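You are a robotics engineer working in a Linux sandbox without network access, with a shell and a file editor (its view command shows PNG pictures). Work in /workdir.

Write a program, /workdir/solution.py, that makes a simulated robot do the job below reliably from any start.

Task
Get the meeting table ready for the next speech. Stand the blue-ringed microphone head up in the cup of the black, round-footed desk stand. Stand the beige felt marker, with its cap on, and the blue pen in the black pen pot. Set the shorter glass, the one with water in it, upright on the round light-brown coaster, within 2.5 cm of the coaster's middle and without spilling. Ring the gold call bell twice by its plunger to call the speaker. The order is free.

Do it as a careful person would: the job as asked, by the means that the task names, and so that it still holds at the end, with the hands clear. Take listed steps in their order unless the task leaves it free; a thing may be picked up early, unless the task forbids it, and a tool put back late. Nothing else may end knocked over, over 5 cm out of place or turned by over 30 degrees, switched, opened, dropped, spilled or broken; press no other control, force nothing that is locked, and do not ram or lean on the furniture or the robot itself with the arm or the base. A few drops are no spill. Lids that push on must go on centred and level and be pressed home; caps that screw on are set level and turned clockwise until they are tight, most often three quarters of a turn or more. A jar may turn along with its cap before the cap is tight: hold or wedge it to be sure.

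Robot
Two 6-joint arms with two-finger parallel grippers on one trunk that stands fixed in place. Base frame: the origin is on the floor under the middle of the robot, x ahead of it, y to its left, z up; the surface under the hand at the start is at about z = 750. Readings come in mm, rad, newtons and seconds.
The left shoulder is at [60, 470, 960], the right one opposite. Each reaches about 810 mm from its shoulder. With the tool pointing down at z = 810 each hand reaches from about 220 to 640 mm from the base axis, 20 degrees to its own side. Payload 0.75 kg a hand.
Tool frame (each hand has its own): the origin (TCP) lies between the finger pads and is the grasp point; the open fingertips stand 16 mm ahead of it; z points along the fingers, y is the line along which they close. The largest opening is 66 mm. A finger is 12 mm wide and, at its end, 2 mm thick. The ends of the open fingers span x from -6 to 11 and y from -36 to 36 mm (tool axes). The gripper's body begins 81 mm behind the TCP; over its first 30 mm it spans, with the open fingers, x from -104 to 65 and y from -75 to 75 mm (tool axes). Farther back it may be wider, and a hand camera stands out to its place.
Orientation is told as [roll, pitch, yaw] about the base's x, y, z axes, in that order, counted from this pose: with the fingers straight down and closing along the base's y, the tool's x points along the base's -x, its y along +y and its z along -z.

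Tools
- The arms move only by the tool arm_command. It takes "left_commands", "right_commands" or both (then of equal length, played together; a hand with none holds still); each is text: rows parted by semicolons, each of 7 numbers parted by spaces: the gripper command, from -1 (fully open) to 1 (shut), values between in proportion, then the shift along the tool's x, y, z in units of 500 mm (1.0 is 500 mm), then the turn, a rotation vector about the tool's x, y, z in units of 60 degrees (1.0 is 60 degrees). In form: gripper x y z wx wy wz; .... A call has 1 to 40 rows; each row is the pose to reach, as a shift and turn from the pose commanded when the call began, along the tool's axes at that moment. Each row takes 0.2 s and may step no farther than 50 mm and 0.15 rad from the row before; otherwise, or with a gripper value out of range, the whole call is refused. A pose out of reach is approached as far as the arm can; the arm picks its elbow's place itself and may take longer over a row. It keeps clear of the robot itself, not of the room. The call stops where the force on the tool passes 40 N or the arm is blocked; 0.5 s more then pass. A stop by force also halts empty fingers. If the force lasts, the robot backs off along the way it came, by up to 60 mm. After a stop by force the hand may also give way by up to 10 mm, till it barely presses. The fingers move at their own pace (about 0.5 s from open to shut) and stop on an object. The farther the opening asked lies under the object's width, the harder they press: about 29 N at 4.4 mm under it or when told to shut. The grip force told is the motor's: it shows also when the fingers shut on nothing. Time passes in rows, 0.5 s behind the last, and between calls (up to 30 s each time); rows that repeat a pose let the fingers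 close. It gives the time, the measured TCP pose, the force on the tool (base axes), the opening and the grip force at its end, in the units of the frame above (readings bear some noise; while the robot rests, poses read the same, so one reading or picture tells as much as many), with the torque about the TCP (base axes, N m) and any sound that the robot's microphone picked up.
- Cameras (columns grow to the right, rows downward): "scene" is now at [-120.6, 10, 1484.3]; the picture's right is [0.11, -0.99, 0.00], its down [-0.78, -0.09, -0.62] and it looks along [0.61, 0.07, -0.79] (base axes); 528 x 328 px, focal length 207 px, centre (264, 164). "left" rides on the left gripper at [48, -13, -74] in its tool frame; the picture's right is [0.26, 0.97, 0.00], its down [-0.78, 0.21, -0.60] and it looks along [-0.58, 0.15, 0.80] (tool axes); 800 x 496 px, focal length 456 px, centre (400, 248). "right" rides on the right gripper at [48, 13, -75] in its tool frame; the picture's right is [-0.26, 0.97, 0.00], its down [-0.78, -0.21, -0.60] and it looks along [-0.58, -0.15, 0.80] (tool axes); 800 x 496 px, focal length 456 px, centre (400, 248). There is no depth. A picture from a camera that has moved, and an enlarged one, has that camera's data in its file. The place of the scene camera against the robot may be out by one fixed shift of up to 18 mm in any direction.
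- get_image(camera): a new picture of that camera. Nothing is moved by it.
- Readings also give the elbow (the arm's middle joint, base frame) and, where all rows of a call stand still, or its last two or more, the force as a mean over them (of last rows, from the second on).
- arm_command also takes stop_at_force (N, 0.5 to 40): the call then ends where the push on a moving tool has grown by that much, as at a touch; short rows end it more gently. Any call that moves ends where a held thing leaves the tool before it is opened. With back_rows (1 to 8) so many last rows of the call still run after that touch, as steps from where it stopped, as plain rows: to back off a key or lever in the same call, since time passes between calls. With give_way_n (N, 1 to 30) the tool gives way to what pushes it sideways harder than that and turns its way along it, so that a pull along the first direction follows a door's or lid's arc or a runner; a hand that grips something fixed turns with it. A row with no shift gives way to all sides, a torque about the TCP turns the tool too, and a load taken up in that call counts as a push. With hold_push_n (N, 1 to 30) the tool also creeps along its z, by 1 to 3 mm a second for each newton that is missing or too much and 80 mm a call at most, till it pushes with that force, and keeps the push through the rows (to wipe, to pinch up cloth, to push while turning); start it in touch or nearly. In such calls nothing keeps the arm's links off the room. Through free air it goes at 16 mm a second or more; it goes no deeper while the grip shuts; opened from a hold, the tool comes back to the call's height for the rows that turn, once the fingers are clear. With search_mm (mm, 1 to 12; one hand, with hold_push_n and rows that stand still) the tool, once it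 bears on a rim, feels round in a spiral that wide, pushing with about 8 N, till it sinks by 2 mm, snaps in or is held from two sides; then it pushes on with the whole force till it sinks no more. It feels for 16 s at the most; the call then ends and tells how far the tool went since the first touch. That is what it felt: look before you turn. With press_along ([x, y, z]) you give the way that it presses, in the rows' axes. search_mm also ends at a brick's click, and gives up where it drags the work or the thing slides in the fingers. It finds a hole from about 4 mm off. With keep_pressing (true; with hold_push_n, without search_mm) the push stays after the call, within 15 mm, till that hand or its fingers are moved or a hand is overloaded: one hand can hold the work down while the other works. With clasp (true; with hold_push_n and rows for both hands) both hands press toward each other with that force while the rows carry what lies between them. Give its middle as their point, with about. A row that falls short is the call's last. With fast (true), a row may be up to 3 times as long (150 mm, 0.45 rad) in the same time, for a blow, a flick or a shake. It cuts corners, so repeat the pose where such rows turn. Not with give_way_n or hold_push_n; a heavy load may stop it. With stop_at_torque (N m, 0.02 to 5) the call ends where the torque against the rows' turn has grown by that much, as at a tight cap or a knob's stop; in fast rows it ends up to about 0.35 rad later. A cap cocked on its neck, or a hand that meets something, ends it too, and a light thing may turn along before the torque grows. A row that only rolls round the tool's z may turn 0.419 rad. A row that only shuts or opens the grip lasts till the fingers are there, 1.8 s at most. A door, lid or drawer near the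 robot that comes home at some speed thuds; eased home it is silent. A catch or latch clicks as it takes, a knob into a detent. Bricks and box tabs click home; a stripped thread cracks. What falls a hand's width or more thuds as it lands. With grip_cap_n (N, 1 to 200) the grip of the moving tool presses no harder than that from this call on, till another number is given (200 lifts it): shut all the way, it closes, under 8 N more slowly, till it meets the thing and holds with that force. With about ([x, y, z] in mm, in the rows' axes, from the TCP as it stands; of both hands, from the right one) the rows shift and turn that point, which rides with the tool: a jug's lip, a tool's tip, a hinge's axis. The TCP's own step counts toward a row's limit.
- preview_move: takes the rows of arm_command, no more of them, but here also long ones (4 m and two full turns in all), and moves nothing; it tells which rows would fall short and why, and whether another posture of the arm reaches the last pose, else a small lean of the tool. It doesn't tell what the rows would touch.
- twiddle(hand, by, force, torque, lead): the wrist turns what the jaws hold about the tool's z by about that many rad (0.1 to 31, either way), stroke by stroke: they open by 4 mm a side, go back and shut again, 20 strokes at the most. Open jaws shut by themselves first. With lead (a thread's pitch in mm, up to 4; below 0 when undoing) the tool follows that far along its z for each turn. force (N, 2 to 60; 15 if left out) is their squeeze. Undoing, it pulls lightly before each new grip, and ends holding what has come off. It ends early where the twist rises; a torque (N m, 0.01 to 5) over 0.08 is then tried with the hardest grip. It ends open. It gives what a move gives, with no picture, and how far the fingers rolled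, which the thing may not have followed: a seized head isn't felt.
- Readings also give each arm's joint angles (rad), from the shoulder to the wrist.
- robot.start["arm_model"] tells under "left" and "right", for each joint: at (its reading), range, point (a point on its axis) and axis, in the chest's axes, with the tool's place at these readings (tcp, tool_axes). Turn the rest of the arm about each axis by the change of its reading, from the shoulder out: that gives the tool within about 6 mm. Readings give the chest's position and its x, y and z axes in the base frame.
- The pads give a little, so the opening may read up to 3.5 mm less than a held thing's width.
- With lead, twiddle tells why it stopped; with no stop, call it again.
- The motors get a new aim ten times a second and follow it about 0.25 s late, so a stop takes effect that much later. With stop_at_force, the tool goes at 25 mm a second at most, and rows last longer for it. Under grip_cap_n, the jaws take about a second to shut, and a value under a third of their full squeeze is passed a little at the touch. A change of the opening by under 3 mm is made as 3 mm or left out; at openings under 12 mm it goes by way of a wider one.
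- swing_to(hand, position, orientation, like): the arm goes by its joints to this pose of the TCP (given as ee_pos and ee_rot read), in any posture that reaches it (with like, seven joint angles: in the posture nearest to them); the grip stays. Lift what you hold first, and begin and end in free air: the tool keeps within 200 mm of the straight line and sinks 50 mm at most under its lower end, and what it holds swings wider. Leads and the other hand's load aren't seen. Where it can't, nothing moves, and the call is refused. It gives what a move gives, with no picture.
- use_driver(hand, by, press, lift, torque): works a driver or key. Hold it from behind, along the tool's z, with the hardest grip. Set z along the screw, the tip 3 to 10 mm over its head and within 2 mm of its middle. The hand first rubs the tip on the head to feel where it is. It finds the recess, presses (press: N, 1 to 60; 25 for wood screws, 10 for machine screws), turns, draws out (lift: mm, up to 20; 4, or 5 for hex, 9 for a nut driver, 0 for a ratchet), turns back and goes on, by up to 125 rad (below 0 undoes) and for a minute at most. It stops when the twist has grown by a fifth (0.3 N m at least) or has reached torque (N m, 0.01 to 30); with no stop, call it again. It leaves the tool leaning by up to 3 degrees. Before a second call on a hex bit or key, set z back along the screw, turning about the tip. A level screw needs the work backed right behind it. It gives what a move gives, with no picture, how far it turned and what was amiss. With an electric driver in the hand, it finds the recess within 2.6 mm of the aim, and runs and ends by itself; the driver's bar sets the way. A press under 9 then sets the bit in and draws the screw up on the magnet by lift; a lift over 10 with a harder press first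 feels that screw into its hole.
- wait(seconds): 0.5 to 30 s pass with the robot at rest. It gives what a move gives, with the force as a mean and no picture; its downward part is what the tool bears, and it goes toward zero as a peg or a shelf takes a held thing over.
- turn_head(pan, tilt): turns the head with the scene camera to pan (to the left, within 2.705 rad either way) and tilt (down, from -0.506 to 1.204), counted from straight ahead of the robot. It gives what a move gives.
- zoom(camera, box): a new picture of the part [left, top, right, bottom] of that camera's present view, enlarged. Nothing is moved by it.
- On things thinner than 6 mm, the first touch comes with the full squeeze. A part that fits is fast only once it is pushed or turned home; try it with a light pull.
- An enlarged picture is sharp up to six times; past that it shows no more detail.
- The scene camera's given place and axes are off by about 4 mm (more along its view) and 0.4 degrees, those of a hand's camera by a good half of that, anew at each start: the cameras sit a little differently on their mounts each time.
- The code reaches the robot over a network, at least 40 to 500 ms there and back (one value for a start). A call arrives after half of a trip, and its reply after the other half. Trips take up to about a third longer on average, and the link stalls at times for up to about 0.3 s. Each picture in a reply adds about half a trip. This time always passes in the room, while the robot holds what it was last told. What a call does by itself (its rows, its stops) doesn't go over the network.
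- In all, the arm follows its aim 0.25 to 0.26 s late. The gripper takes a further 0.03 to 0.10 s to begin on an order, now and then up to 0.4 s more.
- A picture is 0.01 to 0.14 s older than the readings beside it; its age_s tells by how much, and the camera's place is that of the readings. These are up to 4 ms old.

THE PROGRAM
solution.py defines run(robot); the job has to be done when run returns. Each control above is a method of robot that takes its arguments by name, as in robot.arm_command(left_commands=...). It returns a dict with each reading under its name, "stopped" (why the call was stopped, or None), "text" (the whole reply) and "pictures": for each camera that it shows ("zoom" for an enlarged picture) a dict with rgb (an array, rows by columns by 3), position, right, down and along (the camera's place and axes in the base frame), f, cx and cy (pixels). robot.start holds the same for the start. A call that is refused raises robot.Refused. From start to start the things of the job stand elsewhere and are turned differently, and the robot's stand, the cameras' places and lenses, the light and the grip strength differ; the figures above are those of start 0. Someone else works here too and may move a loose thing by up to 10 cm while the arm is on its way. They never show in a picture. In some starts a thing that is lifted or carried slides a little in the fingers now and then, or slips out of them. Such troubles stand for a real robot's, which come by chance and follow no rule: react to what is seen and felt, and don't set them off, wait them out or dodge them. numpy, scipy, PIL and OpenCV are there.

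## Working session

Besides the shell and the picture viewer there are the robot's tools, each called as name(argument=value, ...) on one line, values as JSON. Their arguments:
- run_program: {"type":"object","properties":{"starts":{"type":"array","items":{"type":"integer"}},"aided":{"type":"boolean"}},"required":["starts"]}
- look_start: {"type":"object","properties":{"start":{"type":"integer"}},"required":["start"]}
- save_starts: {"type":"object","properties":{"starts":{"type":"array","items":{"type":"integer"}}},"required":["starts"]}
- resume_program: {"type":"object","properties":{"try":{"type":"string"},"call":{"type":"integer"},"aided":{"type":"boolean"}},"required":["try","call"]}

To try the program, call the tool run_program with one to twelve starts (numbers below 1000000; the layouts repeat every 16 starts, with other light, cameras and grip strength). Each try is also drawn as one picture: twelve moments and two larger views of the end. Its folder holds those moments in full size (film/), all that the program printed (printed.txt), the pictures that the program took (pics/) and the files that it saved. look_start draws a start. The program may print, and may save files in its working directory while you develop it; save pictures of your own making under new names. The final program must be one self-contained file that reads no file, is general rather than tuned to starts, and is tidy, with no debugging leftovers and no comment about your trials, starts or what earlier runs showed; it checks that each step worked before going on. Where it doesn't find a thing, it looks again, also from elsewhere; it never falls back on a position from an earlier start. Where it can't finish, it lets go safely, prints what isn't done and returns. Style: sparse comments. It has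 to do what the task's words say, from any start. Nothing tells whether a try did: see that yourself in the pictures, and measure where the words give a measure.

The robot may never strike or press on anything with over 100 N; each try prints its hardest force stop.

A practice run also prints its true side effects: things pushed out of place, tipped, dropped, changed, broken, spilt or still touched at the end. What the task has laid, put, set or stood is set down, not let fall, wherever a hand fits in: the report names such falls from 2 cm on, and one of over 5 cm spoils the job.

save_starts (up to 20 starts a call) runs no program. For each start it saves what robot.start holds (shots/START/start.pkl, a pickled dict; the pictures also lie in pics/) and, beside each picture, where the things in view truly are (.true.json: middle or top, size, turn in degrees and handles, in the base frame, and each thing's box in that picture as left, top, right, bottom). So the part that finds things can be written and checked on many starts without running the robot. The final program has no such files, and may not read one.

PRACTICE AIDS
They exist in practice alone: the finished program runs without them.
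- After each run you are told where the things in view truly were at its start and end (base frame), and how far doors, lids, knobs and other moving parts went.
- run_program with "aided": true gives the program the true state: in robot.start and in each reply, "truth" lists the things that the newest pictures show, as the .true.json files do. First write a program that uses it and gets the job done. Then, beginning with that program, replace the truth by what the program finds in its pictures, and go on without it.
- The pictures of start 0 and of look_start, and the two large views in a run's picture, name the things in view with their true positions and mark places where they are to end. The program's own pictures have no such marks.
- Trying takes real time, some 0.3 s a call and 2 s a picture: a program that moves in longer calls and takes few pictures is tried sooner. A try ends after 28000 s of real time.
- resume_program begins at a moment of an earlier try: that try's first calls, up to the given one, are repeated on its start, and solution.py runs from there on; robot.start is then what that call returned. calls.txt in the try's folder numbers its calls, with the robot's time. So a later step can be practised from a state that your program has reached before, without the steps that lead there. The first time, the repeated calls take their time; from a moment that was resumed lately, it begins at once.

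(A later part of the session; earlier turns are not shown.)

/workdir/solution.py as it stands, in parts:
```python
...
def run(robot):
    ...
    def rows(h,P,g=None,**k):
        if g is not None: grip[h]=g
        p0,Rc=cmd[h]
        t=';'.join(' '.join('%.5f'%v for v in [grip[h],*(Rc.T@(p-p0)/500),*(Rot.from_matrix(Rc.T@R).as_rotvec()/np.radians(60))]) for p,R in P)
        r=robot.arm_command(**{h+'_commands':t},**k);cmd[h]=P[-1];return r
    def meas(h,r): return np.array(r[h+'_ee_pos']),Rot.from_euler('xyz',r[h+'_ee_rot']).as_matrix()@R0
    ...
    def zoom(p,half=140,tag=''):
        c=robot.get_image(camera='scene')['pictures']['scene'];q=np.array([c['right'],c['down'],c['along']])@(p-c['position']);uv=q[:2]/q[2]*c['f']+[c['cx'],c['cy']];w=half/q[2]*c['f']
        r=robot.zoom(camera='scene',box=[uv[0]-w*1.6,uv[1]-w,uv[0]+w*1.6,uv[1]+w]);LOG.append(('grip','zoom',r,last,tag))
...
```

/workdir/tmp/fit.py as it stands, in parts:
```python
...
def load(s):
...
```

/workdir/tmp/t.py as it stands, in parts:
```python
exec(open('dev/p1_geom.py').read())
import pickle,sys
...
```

View /workdir/tmp/m0.png

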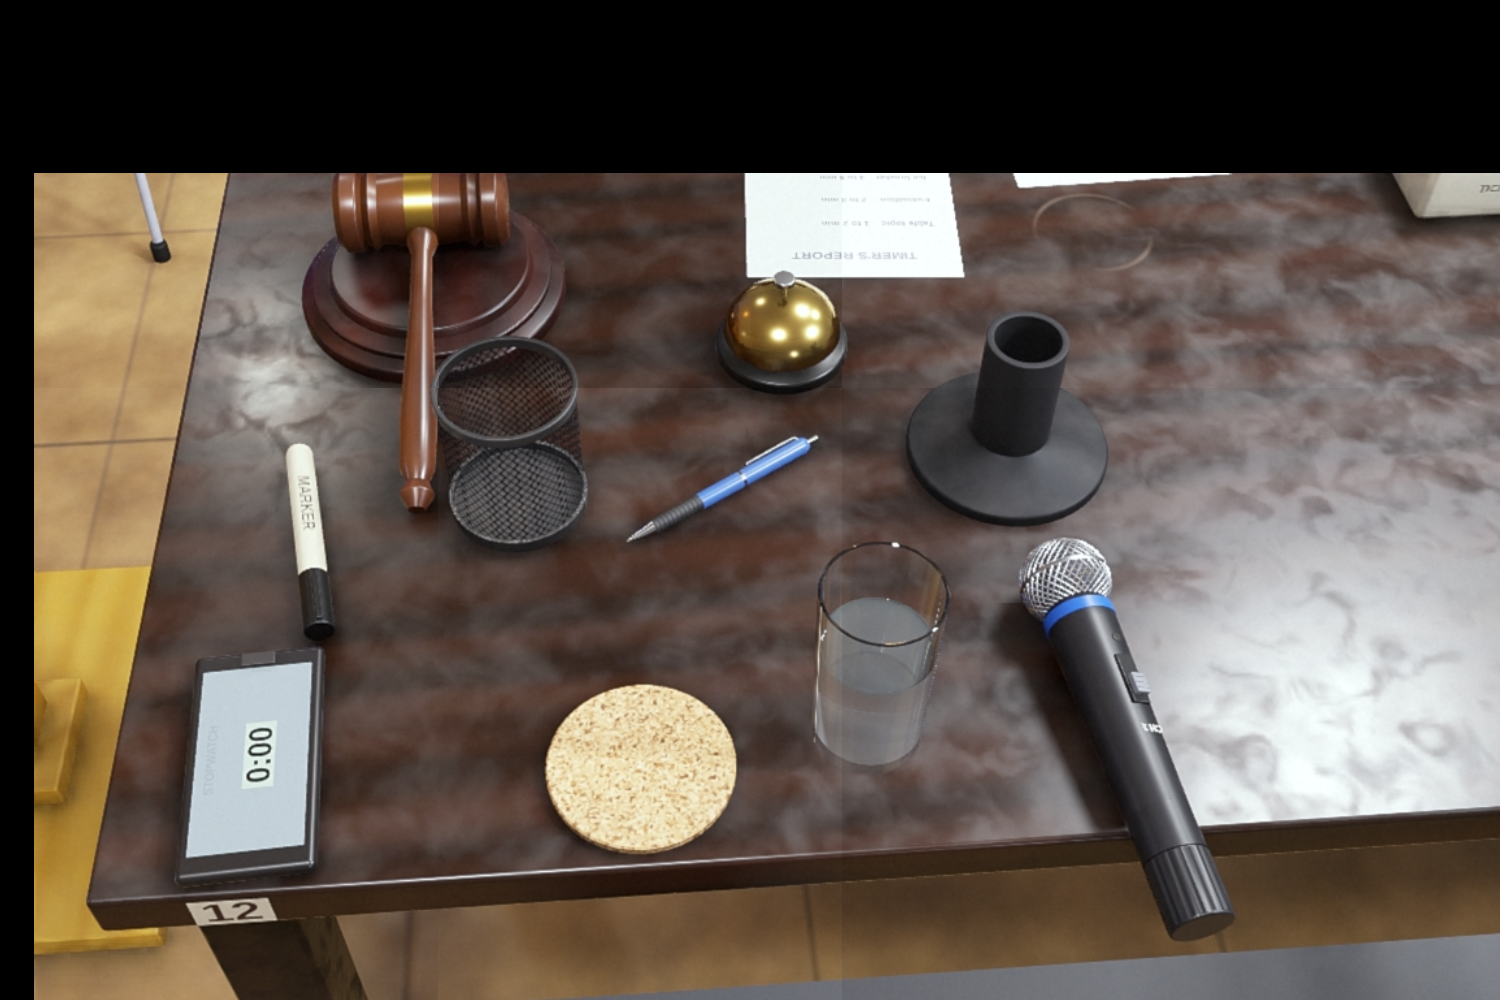

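View /workdir/tmp/m1.png

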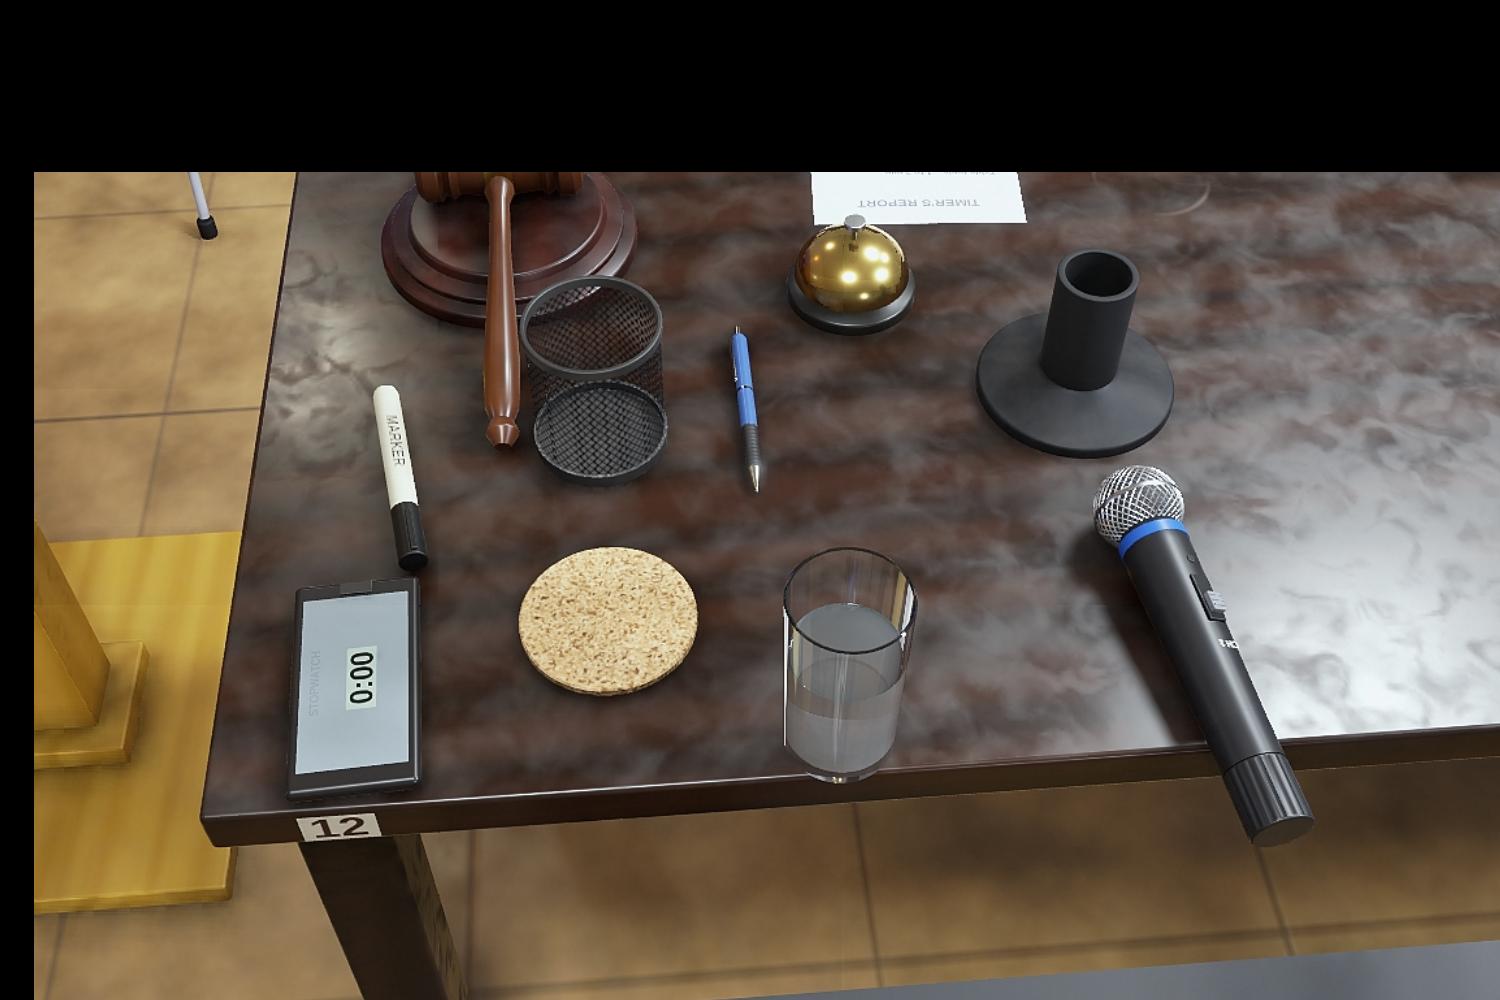

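```bash
cd /workdir; python tmp/lag.py; python - <<'E'
import pickle
s,L=pickle.load(open('runs/003_start1/log.pkl','rb'))
l=L[-1];print({k:v for k,v in l[2]['pictures']['left'].items() if k!='rgb'});print(l[3])
l=L[2];print({k:v for k,v in l[2]['pictures']['zoom'].items() if k!='rgb'})
l=L[0];print({k:v for k,v in l[2]['pictures']['scene'].items() if k!='rgb'})
print(s.keys())
E
cat runs/004_start0/out.txt | sed -n 1,200p | cut -c1-200 | tail -62
```

```text
0 1 43 [-0.14  0.  ] sd 0.07 tau 0.0 0.0 
0 -1 47 [0.14 0.  ] sd 0.06 tau 0.0 0.0 
1 1 41 [-0.33  0.1 ] sd 0.1 tau 5.05 8.1 [-0.    0.04 -0.03  0.02 -0.01 -0.01  0.07 -0.06]
1 -1 48 [0.71 0.28] sd 0.09 tau 2.27 7.82 [ 0.04  0.01  0.04 -0.09 -0.03  0.07 -0.07  0.02]
2 1 51 [-0.1   0.04] sd 0.15 tau 2.81 3.4 [-0.02 -0.14 -0.07 -0.11  0.06  0.13  0.08  0.06]
2 -1 43 [-0.25  0.3 ] sd 0.21 tau 3.06 3.5 [-0.05 -0.05  0.12  0.17  0.04 -0.11 -0.19  0.02]
3 1 43 [-0.1   0.65] sd 0.22 tau -0.2 0.13 
3 -1 46 [0.11 1.05] sd 0.19 tau -0.09 0.3 
4 1 44 [-0.15  0.16] sd 0.19 tau -0.1 0.24 
4 -1 49 [ 0.24 -0.24] sd 0.18 tau -0.16 0.32 
5 1 47 [-0.28 -0.01] sd 0.22 tau -0.05 0.05 
5 -1 55 [ 0.15 -3.4 ] sd 0.22 tau -0.04 0.05 
{'f': 212.5, 'cx': 264.0, 'cy': 164.0}
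{'f': 1249.2, 'cx': 529.2, 'cy': 253.1}
{'f': 1248.9, 'cx': 529.1, 'cy': 87.6}
{'f': 1248.9, 'cx': 529.1, 'cy': -77.6}
{'f': 1250.6, 'cx': 218.4, 'cy': 253.2}
{'position': array([ 374.9,   -4.1, 1031.9]), 'right': array([ 0.6985, -0.5074,  0.5046]), 'down': array([-0.7156, -0.499 ,  0.4888]), 'along': array([ 0.0038, -0.7025, -0.7117]), 'f': 456.1, 'cx': 400.0, 'cy': 248.0, 'age_s': 0.036}
{'stopped': None, 'time_s': 110.3, 'left_ee_pos': [378.4, -64.8, 965.0], 'left_ee_rot': [0.506, 0.162, -2.405], 'left_ft_force': [-11.2, 24.5, -4.6], 'left_mean force': [-11.27, 25.5, -5.54], 'left_wrist_torque': [-0.35, -0.07, -0.14], 'left_width': 66.0, 'left_finger_force': 0.0, 'left_joint angles': [1.122, 0.682, 0.0, 0.948, -0.316, 1.075, -1.237], 'left_elbow': [162.1, 257.8, 1155.1], 'right_ee_pos': [331.1, -469.8, 1074.3], 'right_ee_rot': [0.002, 0.017, 0.0], 'right_ft_force': [2.6, 0.8, -0.4], 'right_mean force': [3.29, 0.08, 0.18], 'right_wrist_torque': [0.04, -0.03, 0.05], 'right_width': 66.0, 'right_finger_force': 0.1, 'right_joint angles': [0.0, -0.278, 0.0, 1.819, 0.002, 1.621, -0.002], 'right_elbow': [35.1, -470.1, 1264.8], 'chest position': [0.1, 0.1, 959.9], 'chest axes': [[1.0, 0.0, 0.0], [0.0, 1.0, 0.0], [0.0, 0.0, 1.0]], 'head pan, tilt': [-0.079, 0.862], 'truth': [{'name': 'blue-ringed microphone', 'centre': [349.0, -246.0, 770.0], 'size': [50.0, 50.0, 205.0], 'yaw': 91.0, 'tilt': 93, 'foot_top_z': [731.0, 809.0]}, {'name': 'cup of the desk stand', 'top': [550.0, -230.0, 770.0], 'size': [39.0, 39.0], 'yaw': 0.0}, {'name': 'felt marker', 'centre': [511.0, 193.0, 758.0], 'size': [16.0, 16.0, 125.0], 'yaw': -79.0, 'tilt': 90, 'foot_top_z': [748.0, 768.0]}, {'name': 'pen', 'centre': [528.0, -53.0, 755.0], 'size': [142.0, 12.0, 10.0], 'yaw': 122.0, 'tilt': 0, 'foot_top_z':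 [750.0, 760.0]}, {'name': 'water glass', 'centre': [355.0, -117.0, 810.0], 'size': [64.0, 62.0, 120.0], 'yaw': -134.0, 'tilt': 0, 'foot_top_z': [750.0, 870.0]}, {'name': 'coaster', 'centre': [338.0, 5.0, 753.0], 'size': [100.0, 100.0, 6.0], 'yaw': 81.0, 'tilt': 0, 'foot_top_z': [750.0, 756.0]}, {'name': 'bell plunger', 'centre': [650.0, -100.0, 809.0], 'handles': [[650.0, -100.0, 811.0]], 'moves': 'slides', 'axis': [0.0, 0.0, -1.0], 'now': -0.0, 'shut_open': [0.0, 6.0]}, {'name': 'blue microphone switch', 'centre': [347.0, -257.0, 789.0], 'handles': [[347.0, -257.0, 790.0]], 'moves': 'slides', 'axis': [0.99, 0.13, 0.05], 'now': -0.0, 'shut_open': [0.0, 10.0]}, {'name': 'pen pot', 'centre': [530.0, 70.0, 799.0], 'size': [80.0, 80.0, 98.0], 'yaw': 0.0, 'tilt': 0, 'foot_top_z': [750.0, 848.0]}, {'name': 'microphone desk stand', 'centre': [550.0, -230.0, 797.0], 'size': [124.0, 124.0, 95.0], 'yaw': 0.0, 'tilt': 0, 'foot_top_z': [750.0, 845.0]}, {'name': "blue microphone's battery cap", 'centre': [240.0, -260.0, 764.0], 'size': [33.0, 33.0, 36.0], 'yaw': 91.0, 'tilt': 93, 'foot_top_z': [741.0, 787.0]}, {'name': 'marker cap', 'centre': [454.0, 183.0, 760.0], 'size': [19.0, 17.0, 40.0], 'yaw': -79.0, 'tilt': 90, 'foot_top_z': [748.0, 771.0]}, {'name': 'call bell', 'centre': [650.0, -100.0, 773.0], 'size': [86.0, 86.0, 46.0], 'yaw': 0.0, 'tilt': 0, 'foot_top_z': [750.0, 796.0]}, {'name': 'mobile phone', 'centre': [355.0, 208.0, 755.0], 'size': [137.0, 70.0, 10.0], 'yaw': 3.0, 'tilt': 0, 'foot_top_z': [750.0, 760.0]}, {'name': 'wooden gavel', 'centre': [646.0, 130.0, 786.0], 'size': [252.0, 110.0, 56.0], 'yaw': 0.0, 'tilt': 12, 'foot_top_z': [733.0, 839.0]}, {'name': 'agenda', 'centre': [420.0, -750.0, 750.0], 'corners': [[518.0, -667.0, 750.0], [309.0, -685.0, 750.0], [322.0, -833.0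, 751.0], [531.0, -815.0, 750.0]], 'top_z': 751.0, 'own_corners': [[322.0, -833.0, 751.0], [531.0, -815.0, 750.0], [518.0, -667.0, 750.0], [309.0, -685.0, 750.0]], 'lies_open': 1.0}]}
{'position': array([-117.1,   -7. , 1488.4]), 'right': array([-0.0783, -0.9969,  0.    ]), 'down': array([-0.7567,  0.0595, -0.651 ]), 'along': array([ 0.649, -0.051, -0.759]), 'f': 1248.9, 'cx': 529.1, 'cy': 87.6, 'age_s': 0.046}
{'position': array([-117.1,   -7. , 1488.4]), 'right': array([-0.0783, -0.9969,  0.    ]), 'down': array([-0.7567,  0.0594, -0.651 ]), 'along': array([ 0.649, -0.051, -0.759]), 'f': 212.5, 'cx': 264.0, 'cy': 164.0, 'age_s': 0.03}
dict_keys(['stopped', 'text', 'time_s', 'left_ee_pos', 'left_ee_rot', 'left_ft_force', 'left_wrist_torque', 'left_width', 'left_finger_force', 'left_joint angles', 'left_elbow', 'right_ee_pos', 'right_ee_rot', 'right_ft_force', 'right_wrist_torque', 'right_width', 'right_finger_force', 'right_joint angles', 'right_elbow', 'chest position', 'chest axes', 'head pan, tilt', 'truth', 'pictures', 'arm_model'])
wait [ 0.01  0.6   0.28  0.3   0.2  -0.36]
2 0.25 cmd 109.49 meas 109.46 lag [-0.07  0.67 -0.03  0.49  0.03 -0.71]
2 0.25 cmd 109.74 meas 109.68 lag [ 0.02  0.68 -0.07 -0.01 -0.2  -0.28]
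2 0.25 cmd 109.99 meas 110.25 lag [-0.04  0.69  0.26  0.09 -0.39 -0.21]
2 0.25 cmd 110.24 meas 110.27 lag [-0.06  0.67  0.03 -0.04 -0.1  -0.12]
2 0.25 cmd 110.49 meas 110.61 lag [-0.04  0.72  0.12  0.34 -0.2  -0.44]
2 0.25 cmd 110.74 meas 110.74 lag [-0.06  0.72  0.    0.19 -0.22 -0.43]
2 -0.25 cmd 110.49 meas 110.75 lag [-0.04  0.73  0.26  0.15  0.16 -0.38]
2 -0.25 cmd 110.24 meas 110.75 lag [-0.05  0.74  0.5   0.17  0.04 -0.41]
2 -0.25 cmd 109.99 meas 110.73 lag [-0.06  0.7   0.73  0.18 -0.01 -0.42]
2 -0.25 cmd 109.74 meas 110.34 lag [-0.07  0.73  0.6   0.19  0.17 -0.44]
2 -0.25 cmd 109.49 meas 110.04 lag [ 0.    0.75  0.55 -0.13  0.16 -0.08]
2 -0.25 cmd 109.24 meas 109.69 lag [ 0.02  0.76  0.45 -0.14  0.27 -0.06]
2 -0.25 cmd 108.99 meas 109.58 lag [ 0.01  0.74  0.58 -0.13  0.23 -0.07]
2 -0.25 cmd 108.74 meas 109.25 lag [ 0.    0.72  0.5  -0.12  0.36 -0.09]
wait [ 0.    0.74  0.38 -0.11  0.35 -0.09]
wait [ 0.01  0.76  0.28 -0.12  0.37 -0.08]
touch
108.5 cmd [ 520. -380.  778.] meas [ 519.3 -380.1  777.1] F [4.6, 1.5, 5.3] None []
109.3 cmd [ 520.  -380.   775.5] meas [ 518.8 -380.   773.6] F [3.0, 1.2, 6.5] None []
110.2 cmd [ 520. -380.  773.] meas [ 518.8 -380.4  771.6] F [3.8, 0.7, 6.0] None []
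111.1 cmd [ 520.  -380.   770.5] meas [ 518.8 -380.1  768.6] F [3.7, 1.8, 6.2] None []
112.2 cmd [ 520. -380.  768.] meas [ 518.3 -380.4  767. ] F [-1.1, 0.2, 9.6] None []
113.0 cmd [ 520.  -380.   765.5] meas [ 518.4 -380.5  766.8] F [-5.0, -0.8, 17.0] None []
113.9 cmd [ 520. -380.  763.] meas [ 518.5 -380.5  766.7] F [-8.1, -1.0, 21.0] None []
114.8 cmd [ 520.  -380.   760.5] meas [ 518.7 -380.6  766.5] F [-13.5, -3.6, 28.0] None []
115.6 cmd [ 520. -380.  758.] meas [ 518.8 -380.7  766.5] F [-13.7, -3.9, 32.3] None []
116.8 cmd [ 520.  -380.   755.5] meas [ 518.8 -381.   767.4] F [-3.3, 0.1, 1.0] stopped in row 1 (right hand): the force on the tool passed its limit at 44 N (the readings are from after the stop); th
117.7 cmd [ 520. -380.  753.] meas [ 518.9 -381.   767.5] F [-4.5, -0.4, 4.4] None ['stops so far: 1, the hardest at 44 N']
118.8 cmd [ 520.  -380.   750.5] meas [ 519.7 -381.   767.4] F [-4.5, -1.8, 8.7] None ['stops so far: 1, the hardest at 44 N']
119.6 cmd [ 520. -380.  748.] meas [ 520.1 -381.1  767.3] F [-8.3, -4.0, 12.7] None ['stops so far: 1, the hardest at 44 N']
120.5 cmd [ 520. -380.  753.] meas [ 520.1 -381.2  767.2] F [-7.2, -2.9, 5.0] None ['stops so far: 1, the hardest at 44 N']
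121.3 cmd [ 520. -380.  758.] meas [ 520.  -381.1  767.4] F [1.5, -0.2, -3.2] None ['stops so far: 1, the hardest at 44 N']
122.2 cmd [ 520. -380.  763.] meas [ 518.  -381.6  767.4] F [5.1, 0.2, -7.7] None ['stops so far: 1, the hardest at 44 N']
123.0 cmd [ 520. -380.  768.] meas [ 515.3 -381.7  767.6] F [6.4, 0.4, -10.6] None ['stops so far: 1, the hardest at 44 N']
123.9 cmd [ 520. -380.  773.] meas [ 515.5 -381.6  773.2] F [6.9, 1.5, -10.1] None ['stops so far: 1, the hardest at 44 N']
124.8 cmd [ 520. -380.  778.] meas [ 515.3 -381.5  777.6] F [7.1, -0.3, -10.1] None ['stops so far: 1, the hardest at 44 N']
125.6 cmd [ 520. -380.  783.] meas [ 515.5 -381.5  782.9] F [5.4, 0.6, -9.7] None ['stops so far: 1, the hardest at 44 N']
126.5 cmd [ 520. -380.  788.] meas [ 515.  -381.4  786.6] F [5.7, 1.4, -8.6] None ['stops so far: 1, the hardest at 44 N']
127.6 cmd [ 520. -380.  808.] meas [ 513.2 -381.7  806. ] F [-0.9, -0.2, -9.5] None ['stops so far: 1, the hardest at 44 N']
stop
129.2 cmd [ 520. -380.  738.] meas [ 517.8 -380.8  806.8] F [-2.1, -0.5, -1.8] stopped in row 5 (right hand): the force on the tool changed by as much as was asked; the commanded pose now lies on the 
130.3 cmd [ 520. -380.  738.] meas [ 517.9 -380.8  806.8] F [-2.2, -0.7, -1.6] None ['stops so far: 1, the hardest at 44 N']
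131.5 cmd [ 520. -380.  818.] meas [ 514.  -381.1  874.5] F [-1.9, -0.2, -9.4] None ['stops so far: 1, the hardest at 44 N']
bell
135.9 cmd [ 642.91 -104.43  840.96] meas [ 641.8 -106.3  836.3] F [7.0, 3.6, 5.6] None ['stops so far: 1, the hardest at 44 N']
137.3 cmd [ 642.91 -104.43  838.46] meas [ 641.4 -106.7  831.7] F [-0.1, -0.8, 5.0] None ['stops so far: 1, the hardest at 44 N']
138.1 cmd [ 642.91 -104.43  835.96] meas [ 641.9 -106.3  830.6] F [6.4, 3.8, 5.5] None ['stops so far: 1, the hardest at 44 N']
139.0 cmd [ 642.91 -104.43  833.46] meas [ 641.9 -106.   827.5] F [5.2, 3.7, 4.9] None ['stops so far: 1, the hardest at 44 N']
139.9 cmd [ 642.91 -104.43  830.96] meas [ 642.4 -105.9  826.8] F [4.7, 3.1, 6.9] None ['stops so far: 1, the hardest at 44 N']
140.7 cmd [ 642.91 -104.43  828.46] meas [ 642.4 -105.9  824.3] F [1.9, 1.4, 5.8] None ['stops so far: 1, the hardest at 44 N']
141.6 cmd [ 642.91 -104.43  825.96] meas [ 642.5 -105.8  822.5] F [-1.3, -1.2, 6.6] None ['heard: click', 'stops so far: 1, the hardest at 44 N']
142.4 cmd [ 642.91 -104.43  823.46] meas [ 642.5 -105.9  820.5] F [-1.8, -2.3, 7.9] None ['stops so far: 1, the hardest at 44 N']
143.3 cmd [ 642.91 -104.43  820.96] meas [ 642.9 -105.5  820.2] F [4.8, 3.1, 7.2] None ['stops so far: 1, the hardest at 44 N']
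144.1 cmd [ 642.91 -104.43  818.46] meas [ 643.3 -105.3  819.9] F [2.4, 1.1, 9.4] None ['stops so far: 1, the hardest at 44 N']
145.0 cmd [ 642.91 -104.43  815.96] meas [ 644.3 -104.7  819.7] F [5.6, 3.4, 10.1] None ['stops so far: 1, the hardest at 44 N']
145.8 cmd [ 642.91 -104.43  813.46] meas [ 644.5 -104.5  819.6] F [-5.0, -2.8, 11.3] None ['stops so far: 1, the hardest at 44 N']
146.7 cmd [ 642.91 -104.43  810.96] meas [ 645.  -104.3  819.5] F [-9.4, -5.6, 12.8] None ['stops so far: 1, the hardest at 44 N']
148.5 cmd [ 642.91 -104.43  860.96] meas [ 634.8 -110.2  817.3] F [-3.2, -1.2, -8.7] None ['stops so far: 1, the hardest at 44 N']
149.6 cmd [ 642.91 -104.43  810.96] meas [ 642.  -106.1  808.4] F [1.2, 1.8, 11.0] None ['heard: click', 'stops so far: 1, the hardest at 44 N']
150.6 cmd [ 642.91 -104.43  860.96] meas [ 634.4 -110.5  817.6] F [-4.5, -2.5, -7.7] None ['stops so far: 1, the hardest at 44 N']
151.7 cmd [ 642.91 -104.43  910.96] meas [ 637.3 -108.4  868.6] F [-2.7, -1.7, -9.7] None ['stops so far: 1, the hardest at 44 N']Traceback (most recent call last):
  File "/workdir/tmp/lag.py", line 22, in <module>
    print(L[1][2]['taken'], L[-1][2]['text'][:300])
          ~~~~~~~^^^^^^^^^
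KeyError: 'taken'
```

```bash
cd /workdir; cp dev/p1_geom.py tmp/p1_old.py; sed -i 's#dev/p1_geom.py#tmp/p1_old.py#' tmp/*.py
cat > dev/p1_geom.py <<'E'
"""Gets the meeting table ready: bell, marker, pen, water glass and microphone.

Lengths are in mm and angles in rad, in the robot's base frame.
"""

import copy
import itertools
from dataclasses import dataclass, field

import cv2
import numpy as np
from scipy import optimize
from scipy.spatial.transform import Rotation

TABLE = 750.0
UP = np.array([0.0, 0.0, 1.0])
DEG = np.pi / 180


class Setback(Exception):
    """A step did not work out; it may be tried again."""


# ---------------------------------------------------------------- geometry


def norm(v):
    return np.linalg.norm(v, axis=-1)


def unit(v):
    v = np.asarray(v, float)
    return v / (norm(v)[..., None] + 1e-12)


def dot(a, b):
    return (a * b).sum(-1)


def angle(a, b):
    return np.arccos(np.clip(dot(unit(a), unit(b)), -1, 1))


def turn(v):
    return Rotation.from_rotvec(v).as_matrix()


def turn_vector(R):
    return Rotation.from_matrix(R).as_rotvec()


def turn_onto(a, b):
    return turn(unit(np.cross(a, b)) * angle(a, b))


def rot(axis, a):
    """Turns by the angles a about coordinate axis 0, 1 or 2."""
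    i, j = (axis + 1) % 3, (axis + 2) % 3
    R = np.zeros(np.shape(a) + (3, 3))
    R[..., axis, axis] = 1
    R[..., i, i] = R[..., j, j] = np.cos(a)
    R[..., j, i] = np.sin(a)
    R[..., i, j] = -np.sin(a)
    return R


def heading(a):
    return np.stack([np.cos(a), np.sin(a), np.zeros_like(a)], -1)


def across(axis):
    a = unit(np.cross(axis, [1.0, 0, 0] if abs(axis[0]) < 0.8 else [0, 1.0, 0]))
    return a, np.cross(axis, a)


@dataclass
class Pose:
    p: np.ndarray
    R: np.ndarray

    def __matmul__(self, other):
        return Pose(self.p + self.R @ other.p, self.R @ other.R)

    def __add__(self, shift):
        return Pose(self.p + shift, self.R)

    def inverse(self):
        return Pose(-self.R.T @ self.p, self.R.T)

    def apply(self, points):
        return np.asarray(points, float) @ np.swapaxes(self.R, -1, -2) + self.p[..., None, :]

    def point(self, local):
        return self.p + self.R @ np.asarray(local, float)

    def back(self, distance):
        return self + self.R[..., 2] * -distance

    def toward(self, other, share):
        part = turn(turn_vector(other.R @ self.R.T) * share)
        return Pose(self.p + (other.p - self.p) * share, part @ self.R)

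    def nudged(self, d):
        return Pose(self.p + d[:3], turn(d[3:]) @ self.R)
E
cat > dev/p2_arm.py <<'E'


# -------------------------------------------------------------------- arms

SIDE = {"left": -1, "right": 1}
TOOL_DOWN = np.diag([-1.0, 1.0, -1.0])
SHOULDER = np.array([60.0, 470.0, 960.0])
UPPER_ARM = np.array([59.5, 0.0, 300.0])
FOREARM = 300.0
HAND = 199.7
REACH = 597.0
JOINT_LOW = np.array([-3.054, -1.815, 0.035, -3.054, -1.833, -3.054]) + 0.09
JOINT_HIGH = np.array([3.054, 1.222, 3.107, 3.054, 2.199, 3.054]) - 0.09
OPEN = 66.0

# How far each joint trails its command as it rises and as it falls,
# unloaded and for each N m that it bears.
LAG = np.array([[-0.14, -0.33, -0.10, -0.10, -0.15, -0.2], [0.14, 0.71, -0.25, 0.11, 0.24, 0.2]]) * DEG
LAG_PER_LOAD = np.array([[0, 0.10, 0.04, 0.7, 0.3, 0.3], [0, 0.28, 0.30, 0.9, 0.5, 0.5]]) * DEG


def tool_axes(azimuth, tilt, roll=0.0):
    """Fingers pointing down, then tilted up toward the azimuth and rolled."""
    return rot(2, azimuth) @ rot(1, -np.asarray(tilt)) @ TOOL_DOWN @ rot(2, roll)


class Chain:
    """The links of one arm, for one set of joint angles or for many."""

    def __init__(self, side, q):
        waist = rot(2, side * q[..., 0])
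        fore = waist @ rot(1, q[..., 1] + q[..., 2])
        rolled = fore @ rot(2, side * q[..., 3])
        R = rolled @ rot(1, q[..., 4]) @ rot(2, side * q[..., 5])
        self.shoulder = np.broadcast_to(SHOULDER * [1, -side, 1], R.shape[:-1])
        self.elbow = self.shoulder + waist @ rot(1, q[..., 1]) @ UPPER_ARM
        self.wrist = self.elbow + fore[..., 2] * FOREARM
        self.tool = Pose(self.wrist + R[..., 2] * HAND, R)
        self.axes = [side * waist[..., 2], waist[..., 1], waist[..., 1],
                     side * fore[..., 2], rolled[..., 1], side * R[..., 2]]

    def torques(self, payload):
        pivots = [self.shoulder] * 2 + [self.elbow] + [self.wrist] * 3
        masses = [(1, 0.8, (self.shoulder + self.elbow) / 2), (2, 0.6, (self.elbow + self.wrist) / 2),
                  (5, 0.8, self.wrist + self.tool.R @ [-10, 0, 70]), (5, payload, self.tool.p)]
        return np.stack([sum(9.8e-3 * kg * dot(np.cross(UP, at - pivots[j]), self.axes[j])
                             for last, kg, at in masses if j <= last) for j in range(6)], -1)


def solve(side, pose, bend):
    """Joint angles for tool poses, the wrist bent one way (+1) or the other; NaN out of reach."""
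    w = pose.p - HAND * pose.R[..., 2] - SHOULDER * [1, -side, 1]
    upper, crook = norm(UPPER_ARM), np.arctan2(UPPER_ARM[0], UPPER_ARM[2])
    waist = np.arctan2(w[..., 1], w[..., 0])
    elbow = np.arccos(np.clip((dot(w, w) - upper**2 - FOREARM**2) / (2 * upper * FOREARM), -1, 1))
    lean = np.arctan2(norm(w[..., :2]), w[..., 2])
    lean = lean - np.arctan2(FOREARM * np.sin(elbow), upper + FOREARM * np.cos(elbow))
    M = np.swapaxes(rot(2, waist) @ rot(1, lean + elbow), -1, -2) @ pose.R
    q = np.stack([side * waist, lean - crook, elbow + crook,
                  side * np.arctan2(bend * M[..., 1, 2], bend * M[..., 0, 2]),
                  bend * np.arccos(np.clip(M[..., 2, 2], -1, 1)),
                  side * np.arctan2(bend * M[..., 2, 1], -bend * M[..., 2, 0])], -1)
    return np.where(norm(w)[..., None] < upper + FOREARM, q, np.nan)


class Arm:
    """One arm. Its joints are told as they truly stand, friction and reading errors allowed for."""

    def __init__(self, robot, hand):
        self.robot, self.hand, self.side = robot, hand, SIDE[hand]
        self.offset, self.sag, self.mount = np.zeros(6), np.zeros(6), np.zeros(6)
        self.bias = np.zeros((2, 6))
        self.held = None
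        self.opening = OPEN
        self.heard = []
        self.take(robot.start)
        self.command = self.read

    def take(self, reply):
        read = np.delete(np.array(reply[self.hand + "_joint angles"], float), 2)
        R = Rotation.from_euler("xyz", reply[self.hand + "_ee_rot"]).as_matrix() @ TOOL_DOWN
        finer = solve(self.side, Pose(np.array(reply[self.hand + "_ee_pos"], float), R), 1)[:3]
        if np.all(np.abs(finer - read[:3]) < 0.003):
            read[:3] = finer
        self.read = read
        self.width = float(reply[self.hand + "_width"])
        self.heard += [line[6:].strip() for line in reply["text"].split("\n") if line.startswith("heard:")]

    def load(self, q):
        return Chain(self.side, q).torques(self.held.shape.mass if self.held else 0.0)

    def error(self, q):
        return self.offset + self.sag * self.load(q)

    @property
    def q(self):
        return self.read + self.error(self.read)

    @property
    def pose(self):
        return Chain(self.side, self.q).tool

    def aim(self, read, way):
        """The command that brings the joints to these readings, moving this way (-1 to 1)."""
        rising, falling = LAG + LAG_PER_LOAD * self.load(read) + self.bias
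        return read - (rising + falling) / 2 - way * (rising - falling) / 2

    def learn(self, read, way):
        for row, moved in zip(self.bias, (way > 0, way < 0)):
            row += moved * np.clip(self.read - read, -0.01, 0.01) * [0.4, 0.7, 0.5, 0.3, 0.3, 0.3]
        self.bias[:] = np.clip(self.bias, -0.015, 0.015)

    def play(self, commands, **options):
        """Sends joint commands as rows of tool poses."""
        steps = []
        for a, b in zip([self.command] + commands[:-1], commands):
            one, other = Chain(self.side, a).tool, Chain(self.side, b).tool
            n = int(max(norm(other.p - one.p) / 45, norm(turn_vector(other.R @ one.R.T)) / 0.13)) + 1
            steps += list(np.linspace(a, b, n + 1)[1:])
        for first in range(0, len(steps), 40):
            origin = Chain(self.side, self.command).tool.inverse()
            rows = []
            for q in steps[first:first + 40]:
                step = origin @ Chain(self.side, q).tool
                row = [1 - 2 * self.opening / OPEN, *step.p / 500, *turn_vector(step.R) / (60 * DEG)]
                rows.append(" ".join(f"{v:.6f}" for v in row))
            reply = self.robot.arm_command(**{self.hand + "_commands": ";".join(rows)}, **options)
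            self.take(reply)
            self.command = q
            if reply["stopped"]:
                self.regain()
                raise Setback(f"the {self.hand} arm {reply['stopped'][:90]}")

    def send(self, command):
        pose = Chain(self.side, command).tool
        reply = self.robot.swing_to(
            hand=self.hand, position=pose.p.tolist(), like=np.insert(command, 2, 0.0).tolist(),
            orientation=Rotation.from_matrix(pose.R @ TOOL_DOWN).as_euler("xyz").tolist())
        self.take(reply)
        self.command = command
        return reply["stopped"]

    def regain(self):
        """After a stop the command is not known: set it to where the arm is."""
        self.command = self.read
        try:
            self.send(self.aim(self.read, 0))
        except self.robot.Refused:
            pass

    def swing(self, q):
        read = q - self.error(q)
        way = np.sign(read - self.read) * (np.abs(read - self.read) > 0.05)
        try:
            stopped = self.send(self.aim(read, way))
        except self.robot.Refused as refusal:
            raise Setback(f"a swing of the {self.hand} arm was refused: {refusal}") from None
        if stopped:
            self.regain()
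            raise Setback(f"the {self.hand} arm {stopped[:90]}")
        self.learn(read, way)

    def rest(self):
        """Takes the strain off the joints, so that they do not creep."""
        self.play([self.aim(self.read, 0)])

    def grip(self, opening):
        self.opening = float(np.clip(opening, 0, OPEN))
        self.play([self.command] * 3)
        return self.width

    def follow(self, path, free=True, relax=True):
        """Moves through true joint angles, taking up each joint's friction before it has to turn."""
        reads = [self.read] + [q - self.error(q) for q in path]
        way, commands = np.zeros(6), []
        for a, b in zip(reads, reads[1:]):
            new = np.where(np.abs(b - a) > 0.02 * DEG, np.sign(b - a), way)
            if np.any(new[:3] != way[:3]):
                commands.append(self.aim(a, np.where(new == way, way, 0.8 * new)))
            way = new
            commands.append(self.aim(b, way))
        self.play(commands + commands[-1:])
        if free:
            self.learn(reads[-1], way * ((reads[-1] - reads[0]) * way > 0.3 * DEG))
        if relax:
            self.rest()

    def line(self, goal, step):
        """Joint angles along the straight way to a tool pose."""
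        here, q = self.pose, self.q
        n = int(max(norm(goal.p - here.p), 250 * norm(turn_vector(goal.R @ here.R.T))) / step) + 1
        path = np.array([solve(self.side, here.toward(goal, s), np.sign(q[4]))
                         for s in np.linspace(0, 1, n + 1)[1:]])
        if not np.all(np.abs(np.diff(np.vstack([q, path]), axis=0)) < 0.6):
            raise Setback(f"the {self.hand} arm cannot go that way")
        return path

    def glide(self, goal, step=10.0, **options):
        self.follow(self.line(goal, step), **options)

    def reach(self, goal, within=0.8, point=(0, 0, 0), step=10.0):
        """Goes straight to a pose, then corrects till the tool's given point is where it should be."""
        self.glide(goal, step)
        for _ in range(5):
            here = self.pose
            miss = goal.point(point) - here.point(point)
            askew = norm(turn_vector(goal.R @ here.R.T)) > 0.8 * DEG
            if norm(miss) < within and not askew:
                break
            self.glide(goal if askew else here + miss, step)
        return norm(goal.point(point) - self.pose.point(point))
E
cat > dev/p3_cam.py <<'E'


# ----------------------------------------------------------------- cameras

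HEAD_TURN = {"pan": -0.08, "tilt": 0.86}
WORK_AREA = np.array([[x, y, z] for x, z in ((215, TABLE), (790, TABLE)) for y in (-430, 290)], float)
MAP = np.stack(np.meshgrid(np.arange(200.0, 880), np.arange(-500.0, 350), [TABLE], indexing="ij"), -1)[:, :, 0]


def blur(image, sigma):
    return cv2.GaussianBlur(image, (0, 0), sigma)


def grow(mask, pixels):
    return cv2.dilate(mask.astype(np.uint8), cv2.getStructuringElement(cv2.MORPH_ELLIPSE, (2 * pixels + 1,) * 2)) > 0


class View:
    """A picture, the pinhole camera that took it, and which of its pixels show the room."""

    def __init__(self, picture):
        self.rgb = np.ascontiguousarray(picture["rgb"])
        axes = np.array([picture["right"], picture["down"], picture["along"]]).T
        self.pose = Pose(np.array(picture["position"], float), Rotation.from_matrix(axes).as_matrix())
        self.f = float(picture["f"])
        self.centre = np.array([picture["cx"], picture["cy"]]) - 0.5
        self.free = np.ones(self.rgb.shape[:2], np.uint8)
        self.layers = {}

    def at(self, pose):
        view = copy.copy(self)
        view.pose = pose
        return view

    def depth(self, points):
        return (points - self.pose.p) @ self.pose.R[:, 2]

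    def project(self, points):
        c = (points - self.pose.p) @ self.pose.R
        uv = self.f * c[..., :2] / np.maximum(c[..., 2:], 1.0) + self.centre
        return np.where(c[..., 2:] > 1.0, uv, -1e4)

    def on_level(self, uv, z):
        rays = (np.asarray(uv, float) - self.centre) / self.f @ self.pose.R[:, :2].T + self.pose.R[:, 2]
        return self.pose.p + rays * (z - self.pose.p[2]) / rays[..., 2:]

    def flat(self):
        """The picture as a map of the table, and where that is valid."""
        uv = self.project(MAP).astype(np.float32)
        rgb = cv2.remap(self.rgb, uv, None, cv2.INTER_LINEAR, borderMode=cv2.BORDER_REPLICATE)
        return rgb, cv2.remap(self.free, uv, None, cv2.INTER_NEAREST) > 0

    def hide(self, points, margin):
        """Blanks out a convex body."""
        points = points[self.depth(points) > 8]
        if len(points) > 2:
            ring = heading(np.arange(8) * np.pi / 4) @ self.pose.R.T * margin
            uv = np.clip(self.project(points[:, None] + ring), -8000, 8000).reshape(-1, 2)
            cv2.fillConvexPoly(self.free, cv2.convexHull(uv.round().astype(np.int32)), 0)


def stitch(robot, whole, corners, focal):
    """One enlarged scene picture of the region around these points, joined from tiles."""
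    size = np.array(whole.rgb.shape[1::-1])
    scale = min(6.0, focal / whole.f)
    tile = size / scale
    uv = whole.project(corners) + 0.5
    middle, span = (uv.max(0) + uv.min(0)) / 2, np.clip(np.ptp(uv, axis=0), tile, size)
    low = np.clip(middle - span / 2, 0, size - span)
    view = copy.copy(whole)
    view.f, view.centre, view.layers = whole.f * scale, (whole.centre + 0.5 - low) * scale - 0.5, {}
    shape = tuple(int(v) for v in (span * scale).round())
    total, weight = np.zeros(shape[::-1] + (3,), np.float32), np.zeros(shape[::-1], np.float32)
    ramps = [np.minimum(np.minimum(np.arange(n), np.arange(n)[::-1]) + 0.1, 16) for n in size[::-1]]
    feather = np.outer(*ramps).astype(np.float32)
    counts = np.ceil((span - tile) / (tile - 20 / scale) - 1e-6).astype(int) + 1
    for u, v in itertools.product(*[np.linspace(a, a + s - t, n) for a, s, t, n in zip(low, span, tile, counts)]):
        box = [float(x) for x in (u, v, u + tile[0], v + tile[1])]
        part = View(robot.zoom(camera="scene", box=box)["pictures"]["zoom"])
        k = view.f / part.f
        M = np.c_[k * np.eye(2), view.centre - k * part.centre]
        rgb = cv2.warpAffine(part.rgb.astype(np.float32), M, shape, flags=cv2.INTER_CUBIC,
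                             borderMode=cv2.BORDER_REPLICATE)
        w = cv2.warpAffine(cv2.resize(feather, part.rgb.shape[1::-1]), M, shape)
        shared = (w > 1) & (weight > 1) & (rgb.max(-1) < 240)
        if shared.sum() > 200:
            rgb *= (total[shared] / weight[shared][:, None]).mean(0) / (rgb[shared].mean(0) + 1e-3)
        total += rgb * w[..., None]
        weight += w
    view.rgb = np.clip(total / (weight[..., None] + 1e-9), 0, 255).astype(np.uint8)
    view.free = (weight > 0).astype(np.uint8)
    return view


def grain(rgb, valid):
    """The fine pattern of the table top, without the outlines of what lies on it."""
    f = rgb.astype(np.float32) / 255
    level = np.log(0.6 * f[..., 2] + 0.4 * f[..., 1] + 0.06)
    smooth = blur(level, 1.0)
    steep = np.hypot(cv2.Sobel(smooth, -1, 1, 0), cv2.Sobel(smooth, -1, 0, 1)) / 8 > 0.055
    valid = valid & ~grow(steep | (blur(f[..., 1], 1.5) > 0.96), 2)
    w = valid.astype(np.float32)

    def mean(image, sigma):
        return blur(image * w, sigma) / (blur(w, sigma) + 1e-6)

    band = mean(level, 1.0) - mean(level, 3.5)
    return band / (np.sqrt(mean(band * band, 4)) + 3e-3) * w, valid


def peak(scores):
    _, best, _, (j, i) = cv2.minMaxLoc(scores)
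    if not (0 < i < scores.shape[0] - 1 and 0 < j < scores.shape[1] - 1):
        return 0.0, np.zeros(2)
    before, after = np.array([scores[i - 1, j], scores[i, j - 1]]), np.array([scores[i + 1, j], scores[i, j + 1]])
    return best, [i, j] + (after - before) / (2 * (2 * best - before - after) + 1e-9)


def match(view, pattern, search):
    """Points of the table's map and the pixels at which a hand picture shows them, or None."""
    nudge = np.zeros(6)
    for reach, half, stride in ((search, 18, 18), (7, 14, 16), (3, 12, 14)):
        moved = view.at(view.pose.nudged(nudge))
        rgb, valid = moved.flat()
        seen, valid = grain(rgb, valid & (norm(MAP - moved.pose.p) ** 2 < 1100 * (moved.pose.p[2] - TABLE)))
        padded, there, here = np.pad(pattern, reach), [], []
        for i, j in itertools.product(*[range(half, n - half, stride) for n in pattern.shape]):
            patch = np.s_[i - half:i + half, j - half:j + half]
            if valid[patch].mean() > 0.7:
                window = padded[i - half:i + half + 2 * reach, j - half:j + half + 2 * reach]
                score, at = peak(cv2.matchTemplate(window, seen[patch], cv2.TM_CCORR_NORMED))
                if score > (0.3 if reach > 7 else 0.4):
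                    there.append(MAP[i, j] + [*(at - reach), 0])
                    here.append(MAP[i, j])
        if len(here) < 10:
            return None
        there, here = np.array(there), np.array(here)
        if reach > 7:
            _, agree = cv2.estimateAffine2D(here[:, :2].copy(), there[:, :2].copy(), method=cv2.RANSAC,
                                            ransacReprojThreshold=4, maxIters=5000)
            there, here = there[agree[:, 0] > 0], here[agree[:, 0] > 0]
        pixels = moved.project(here)

        def misses(d):
            return (view.at(view.pose.nudged(d)).on_level(pixels, TABLE) - there)[:, :2]

        nudge = optimize.least_squares(lambda d: np.r_[misses(d).ravel() / 0.3, d[:3] / 30, d[3:] / 0.1], nudge,
                                       loss="soft_l1" if reach > 7 else "cauchy", x_scale=[1] * 3 + [0.003] * 3).x
    good = np.flatnonzero(norm(misses(nudge)) < 0.9)
    if len(good) < max(20, len(pixels) / 2):
        return None
    good = good[::len(good) // 100 + 1]
    return there[good], pixels[good]


class Cameras:
    """Takes pictures, and keeps cameras and arms calibrated on the table's grain as all of them see it."""

    def __init__(self, robot, arms):
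        self.robot, self.arms = robot, arms
        robot.turn_head(**HEAD_TURN)
        robot.wait(seconds=0.5)
        self.whole = View(robot.get_image(camera="scene")["pictures"]["scene"])
        self.errors = np.zeros(6 + 18 * len(arms))
        self.head = self.whole.pose
        self.pattern = None
        self.sightings = []

    def scene(self, corners=WORK_AREA, focal=1250):
        view = stitch(self.robot, self.whole.at(self.head), corners, focal)
        if self.pattern is None:
            self.pattern = grain(*view.flat())[0]
        for arm in self.arms:
            hide_arm(view, arm)
        return view

    def hand(self, arm):
        told = View(self.robot.get_image(camera=arm.hand)["pictures"][arm.hand])
        sighting = (arm, arm.read, arm.load(arm.read), told.pose)
        view = told.at(self.placed(*sighting))
        for other in self.arms:
            hide_arm(view, other, own=other is arm)
        known = sum(s[0][0] is arm for s in self.sightings)
        found = match(view, self.pattern, 60 if known < 3 else 20)
        if found:
            lens = copy.copy(told)
            lens.rgb, lens.free, lens.layers = None, None, {}
            self.sightings.append((sighting, lens, self.whole.project(found[0]), found[1]))
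            self.adjust()
        view.pose, view.matched = self.placed(*sighting), bool(found)
        return view

    @staticmethod
    def placed(arm, read, load, told):
        """Where a hand's camera truly is."""
        tool = Chain(arm.side, read + arm.offset + arm.sag * load).tool
        return tool @ (Chain(arm.side, read).tool.inverse() @ told).nudged(arm.mount)

    def adjust(self):
        def misses(x):
            self.head = self.whole.pose.nudged(x[:6] * np.repeat([10, 0.4 * DEG], 3))
            for arm, y in zip(self.arms, x[6:].reshape(-1, 3, 6)):
                arm.offset = y[0] * np.repeat([1.5, 3], 3) * DEG
                arm.sag = y[1] * np.repeat([0.1, 0.7], 3) * DEG
                arm.mount = y[2] * np.repeat([3, 0.4 * DEG], 3)
            scene, rows = self.whole.at(self.head), [x]
            for sighting, lens, scene_pixels, pixels in self.sightings:
                gap = lens.at(self.placed(*sighting)).on_level(pixels, TABLE) - scene.on_level(scene_pixels, TABLE)
                rows.append(gap[:, :2].ravel() / 0.6)
            return np.concatenate(rows)

        self.errors = optimize.least_squares(misses, self.errors, loss="soft_l1", f_scale=3, max_nfev=8).x
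        misses(self.errors)
E
```

```text
(no output)
```

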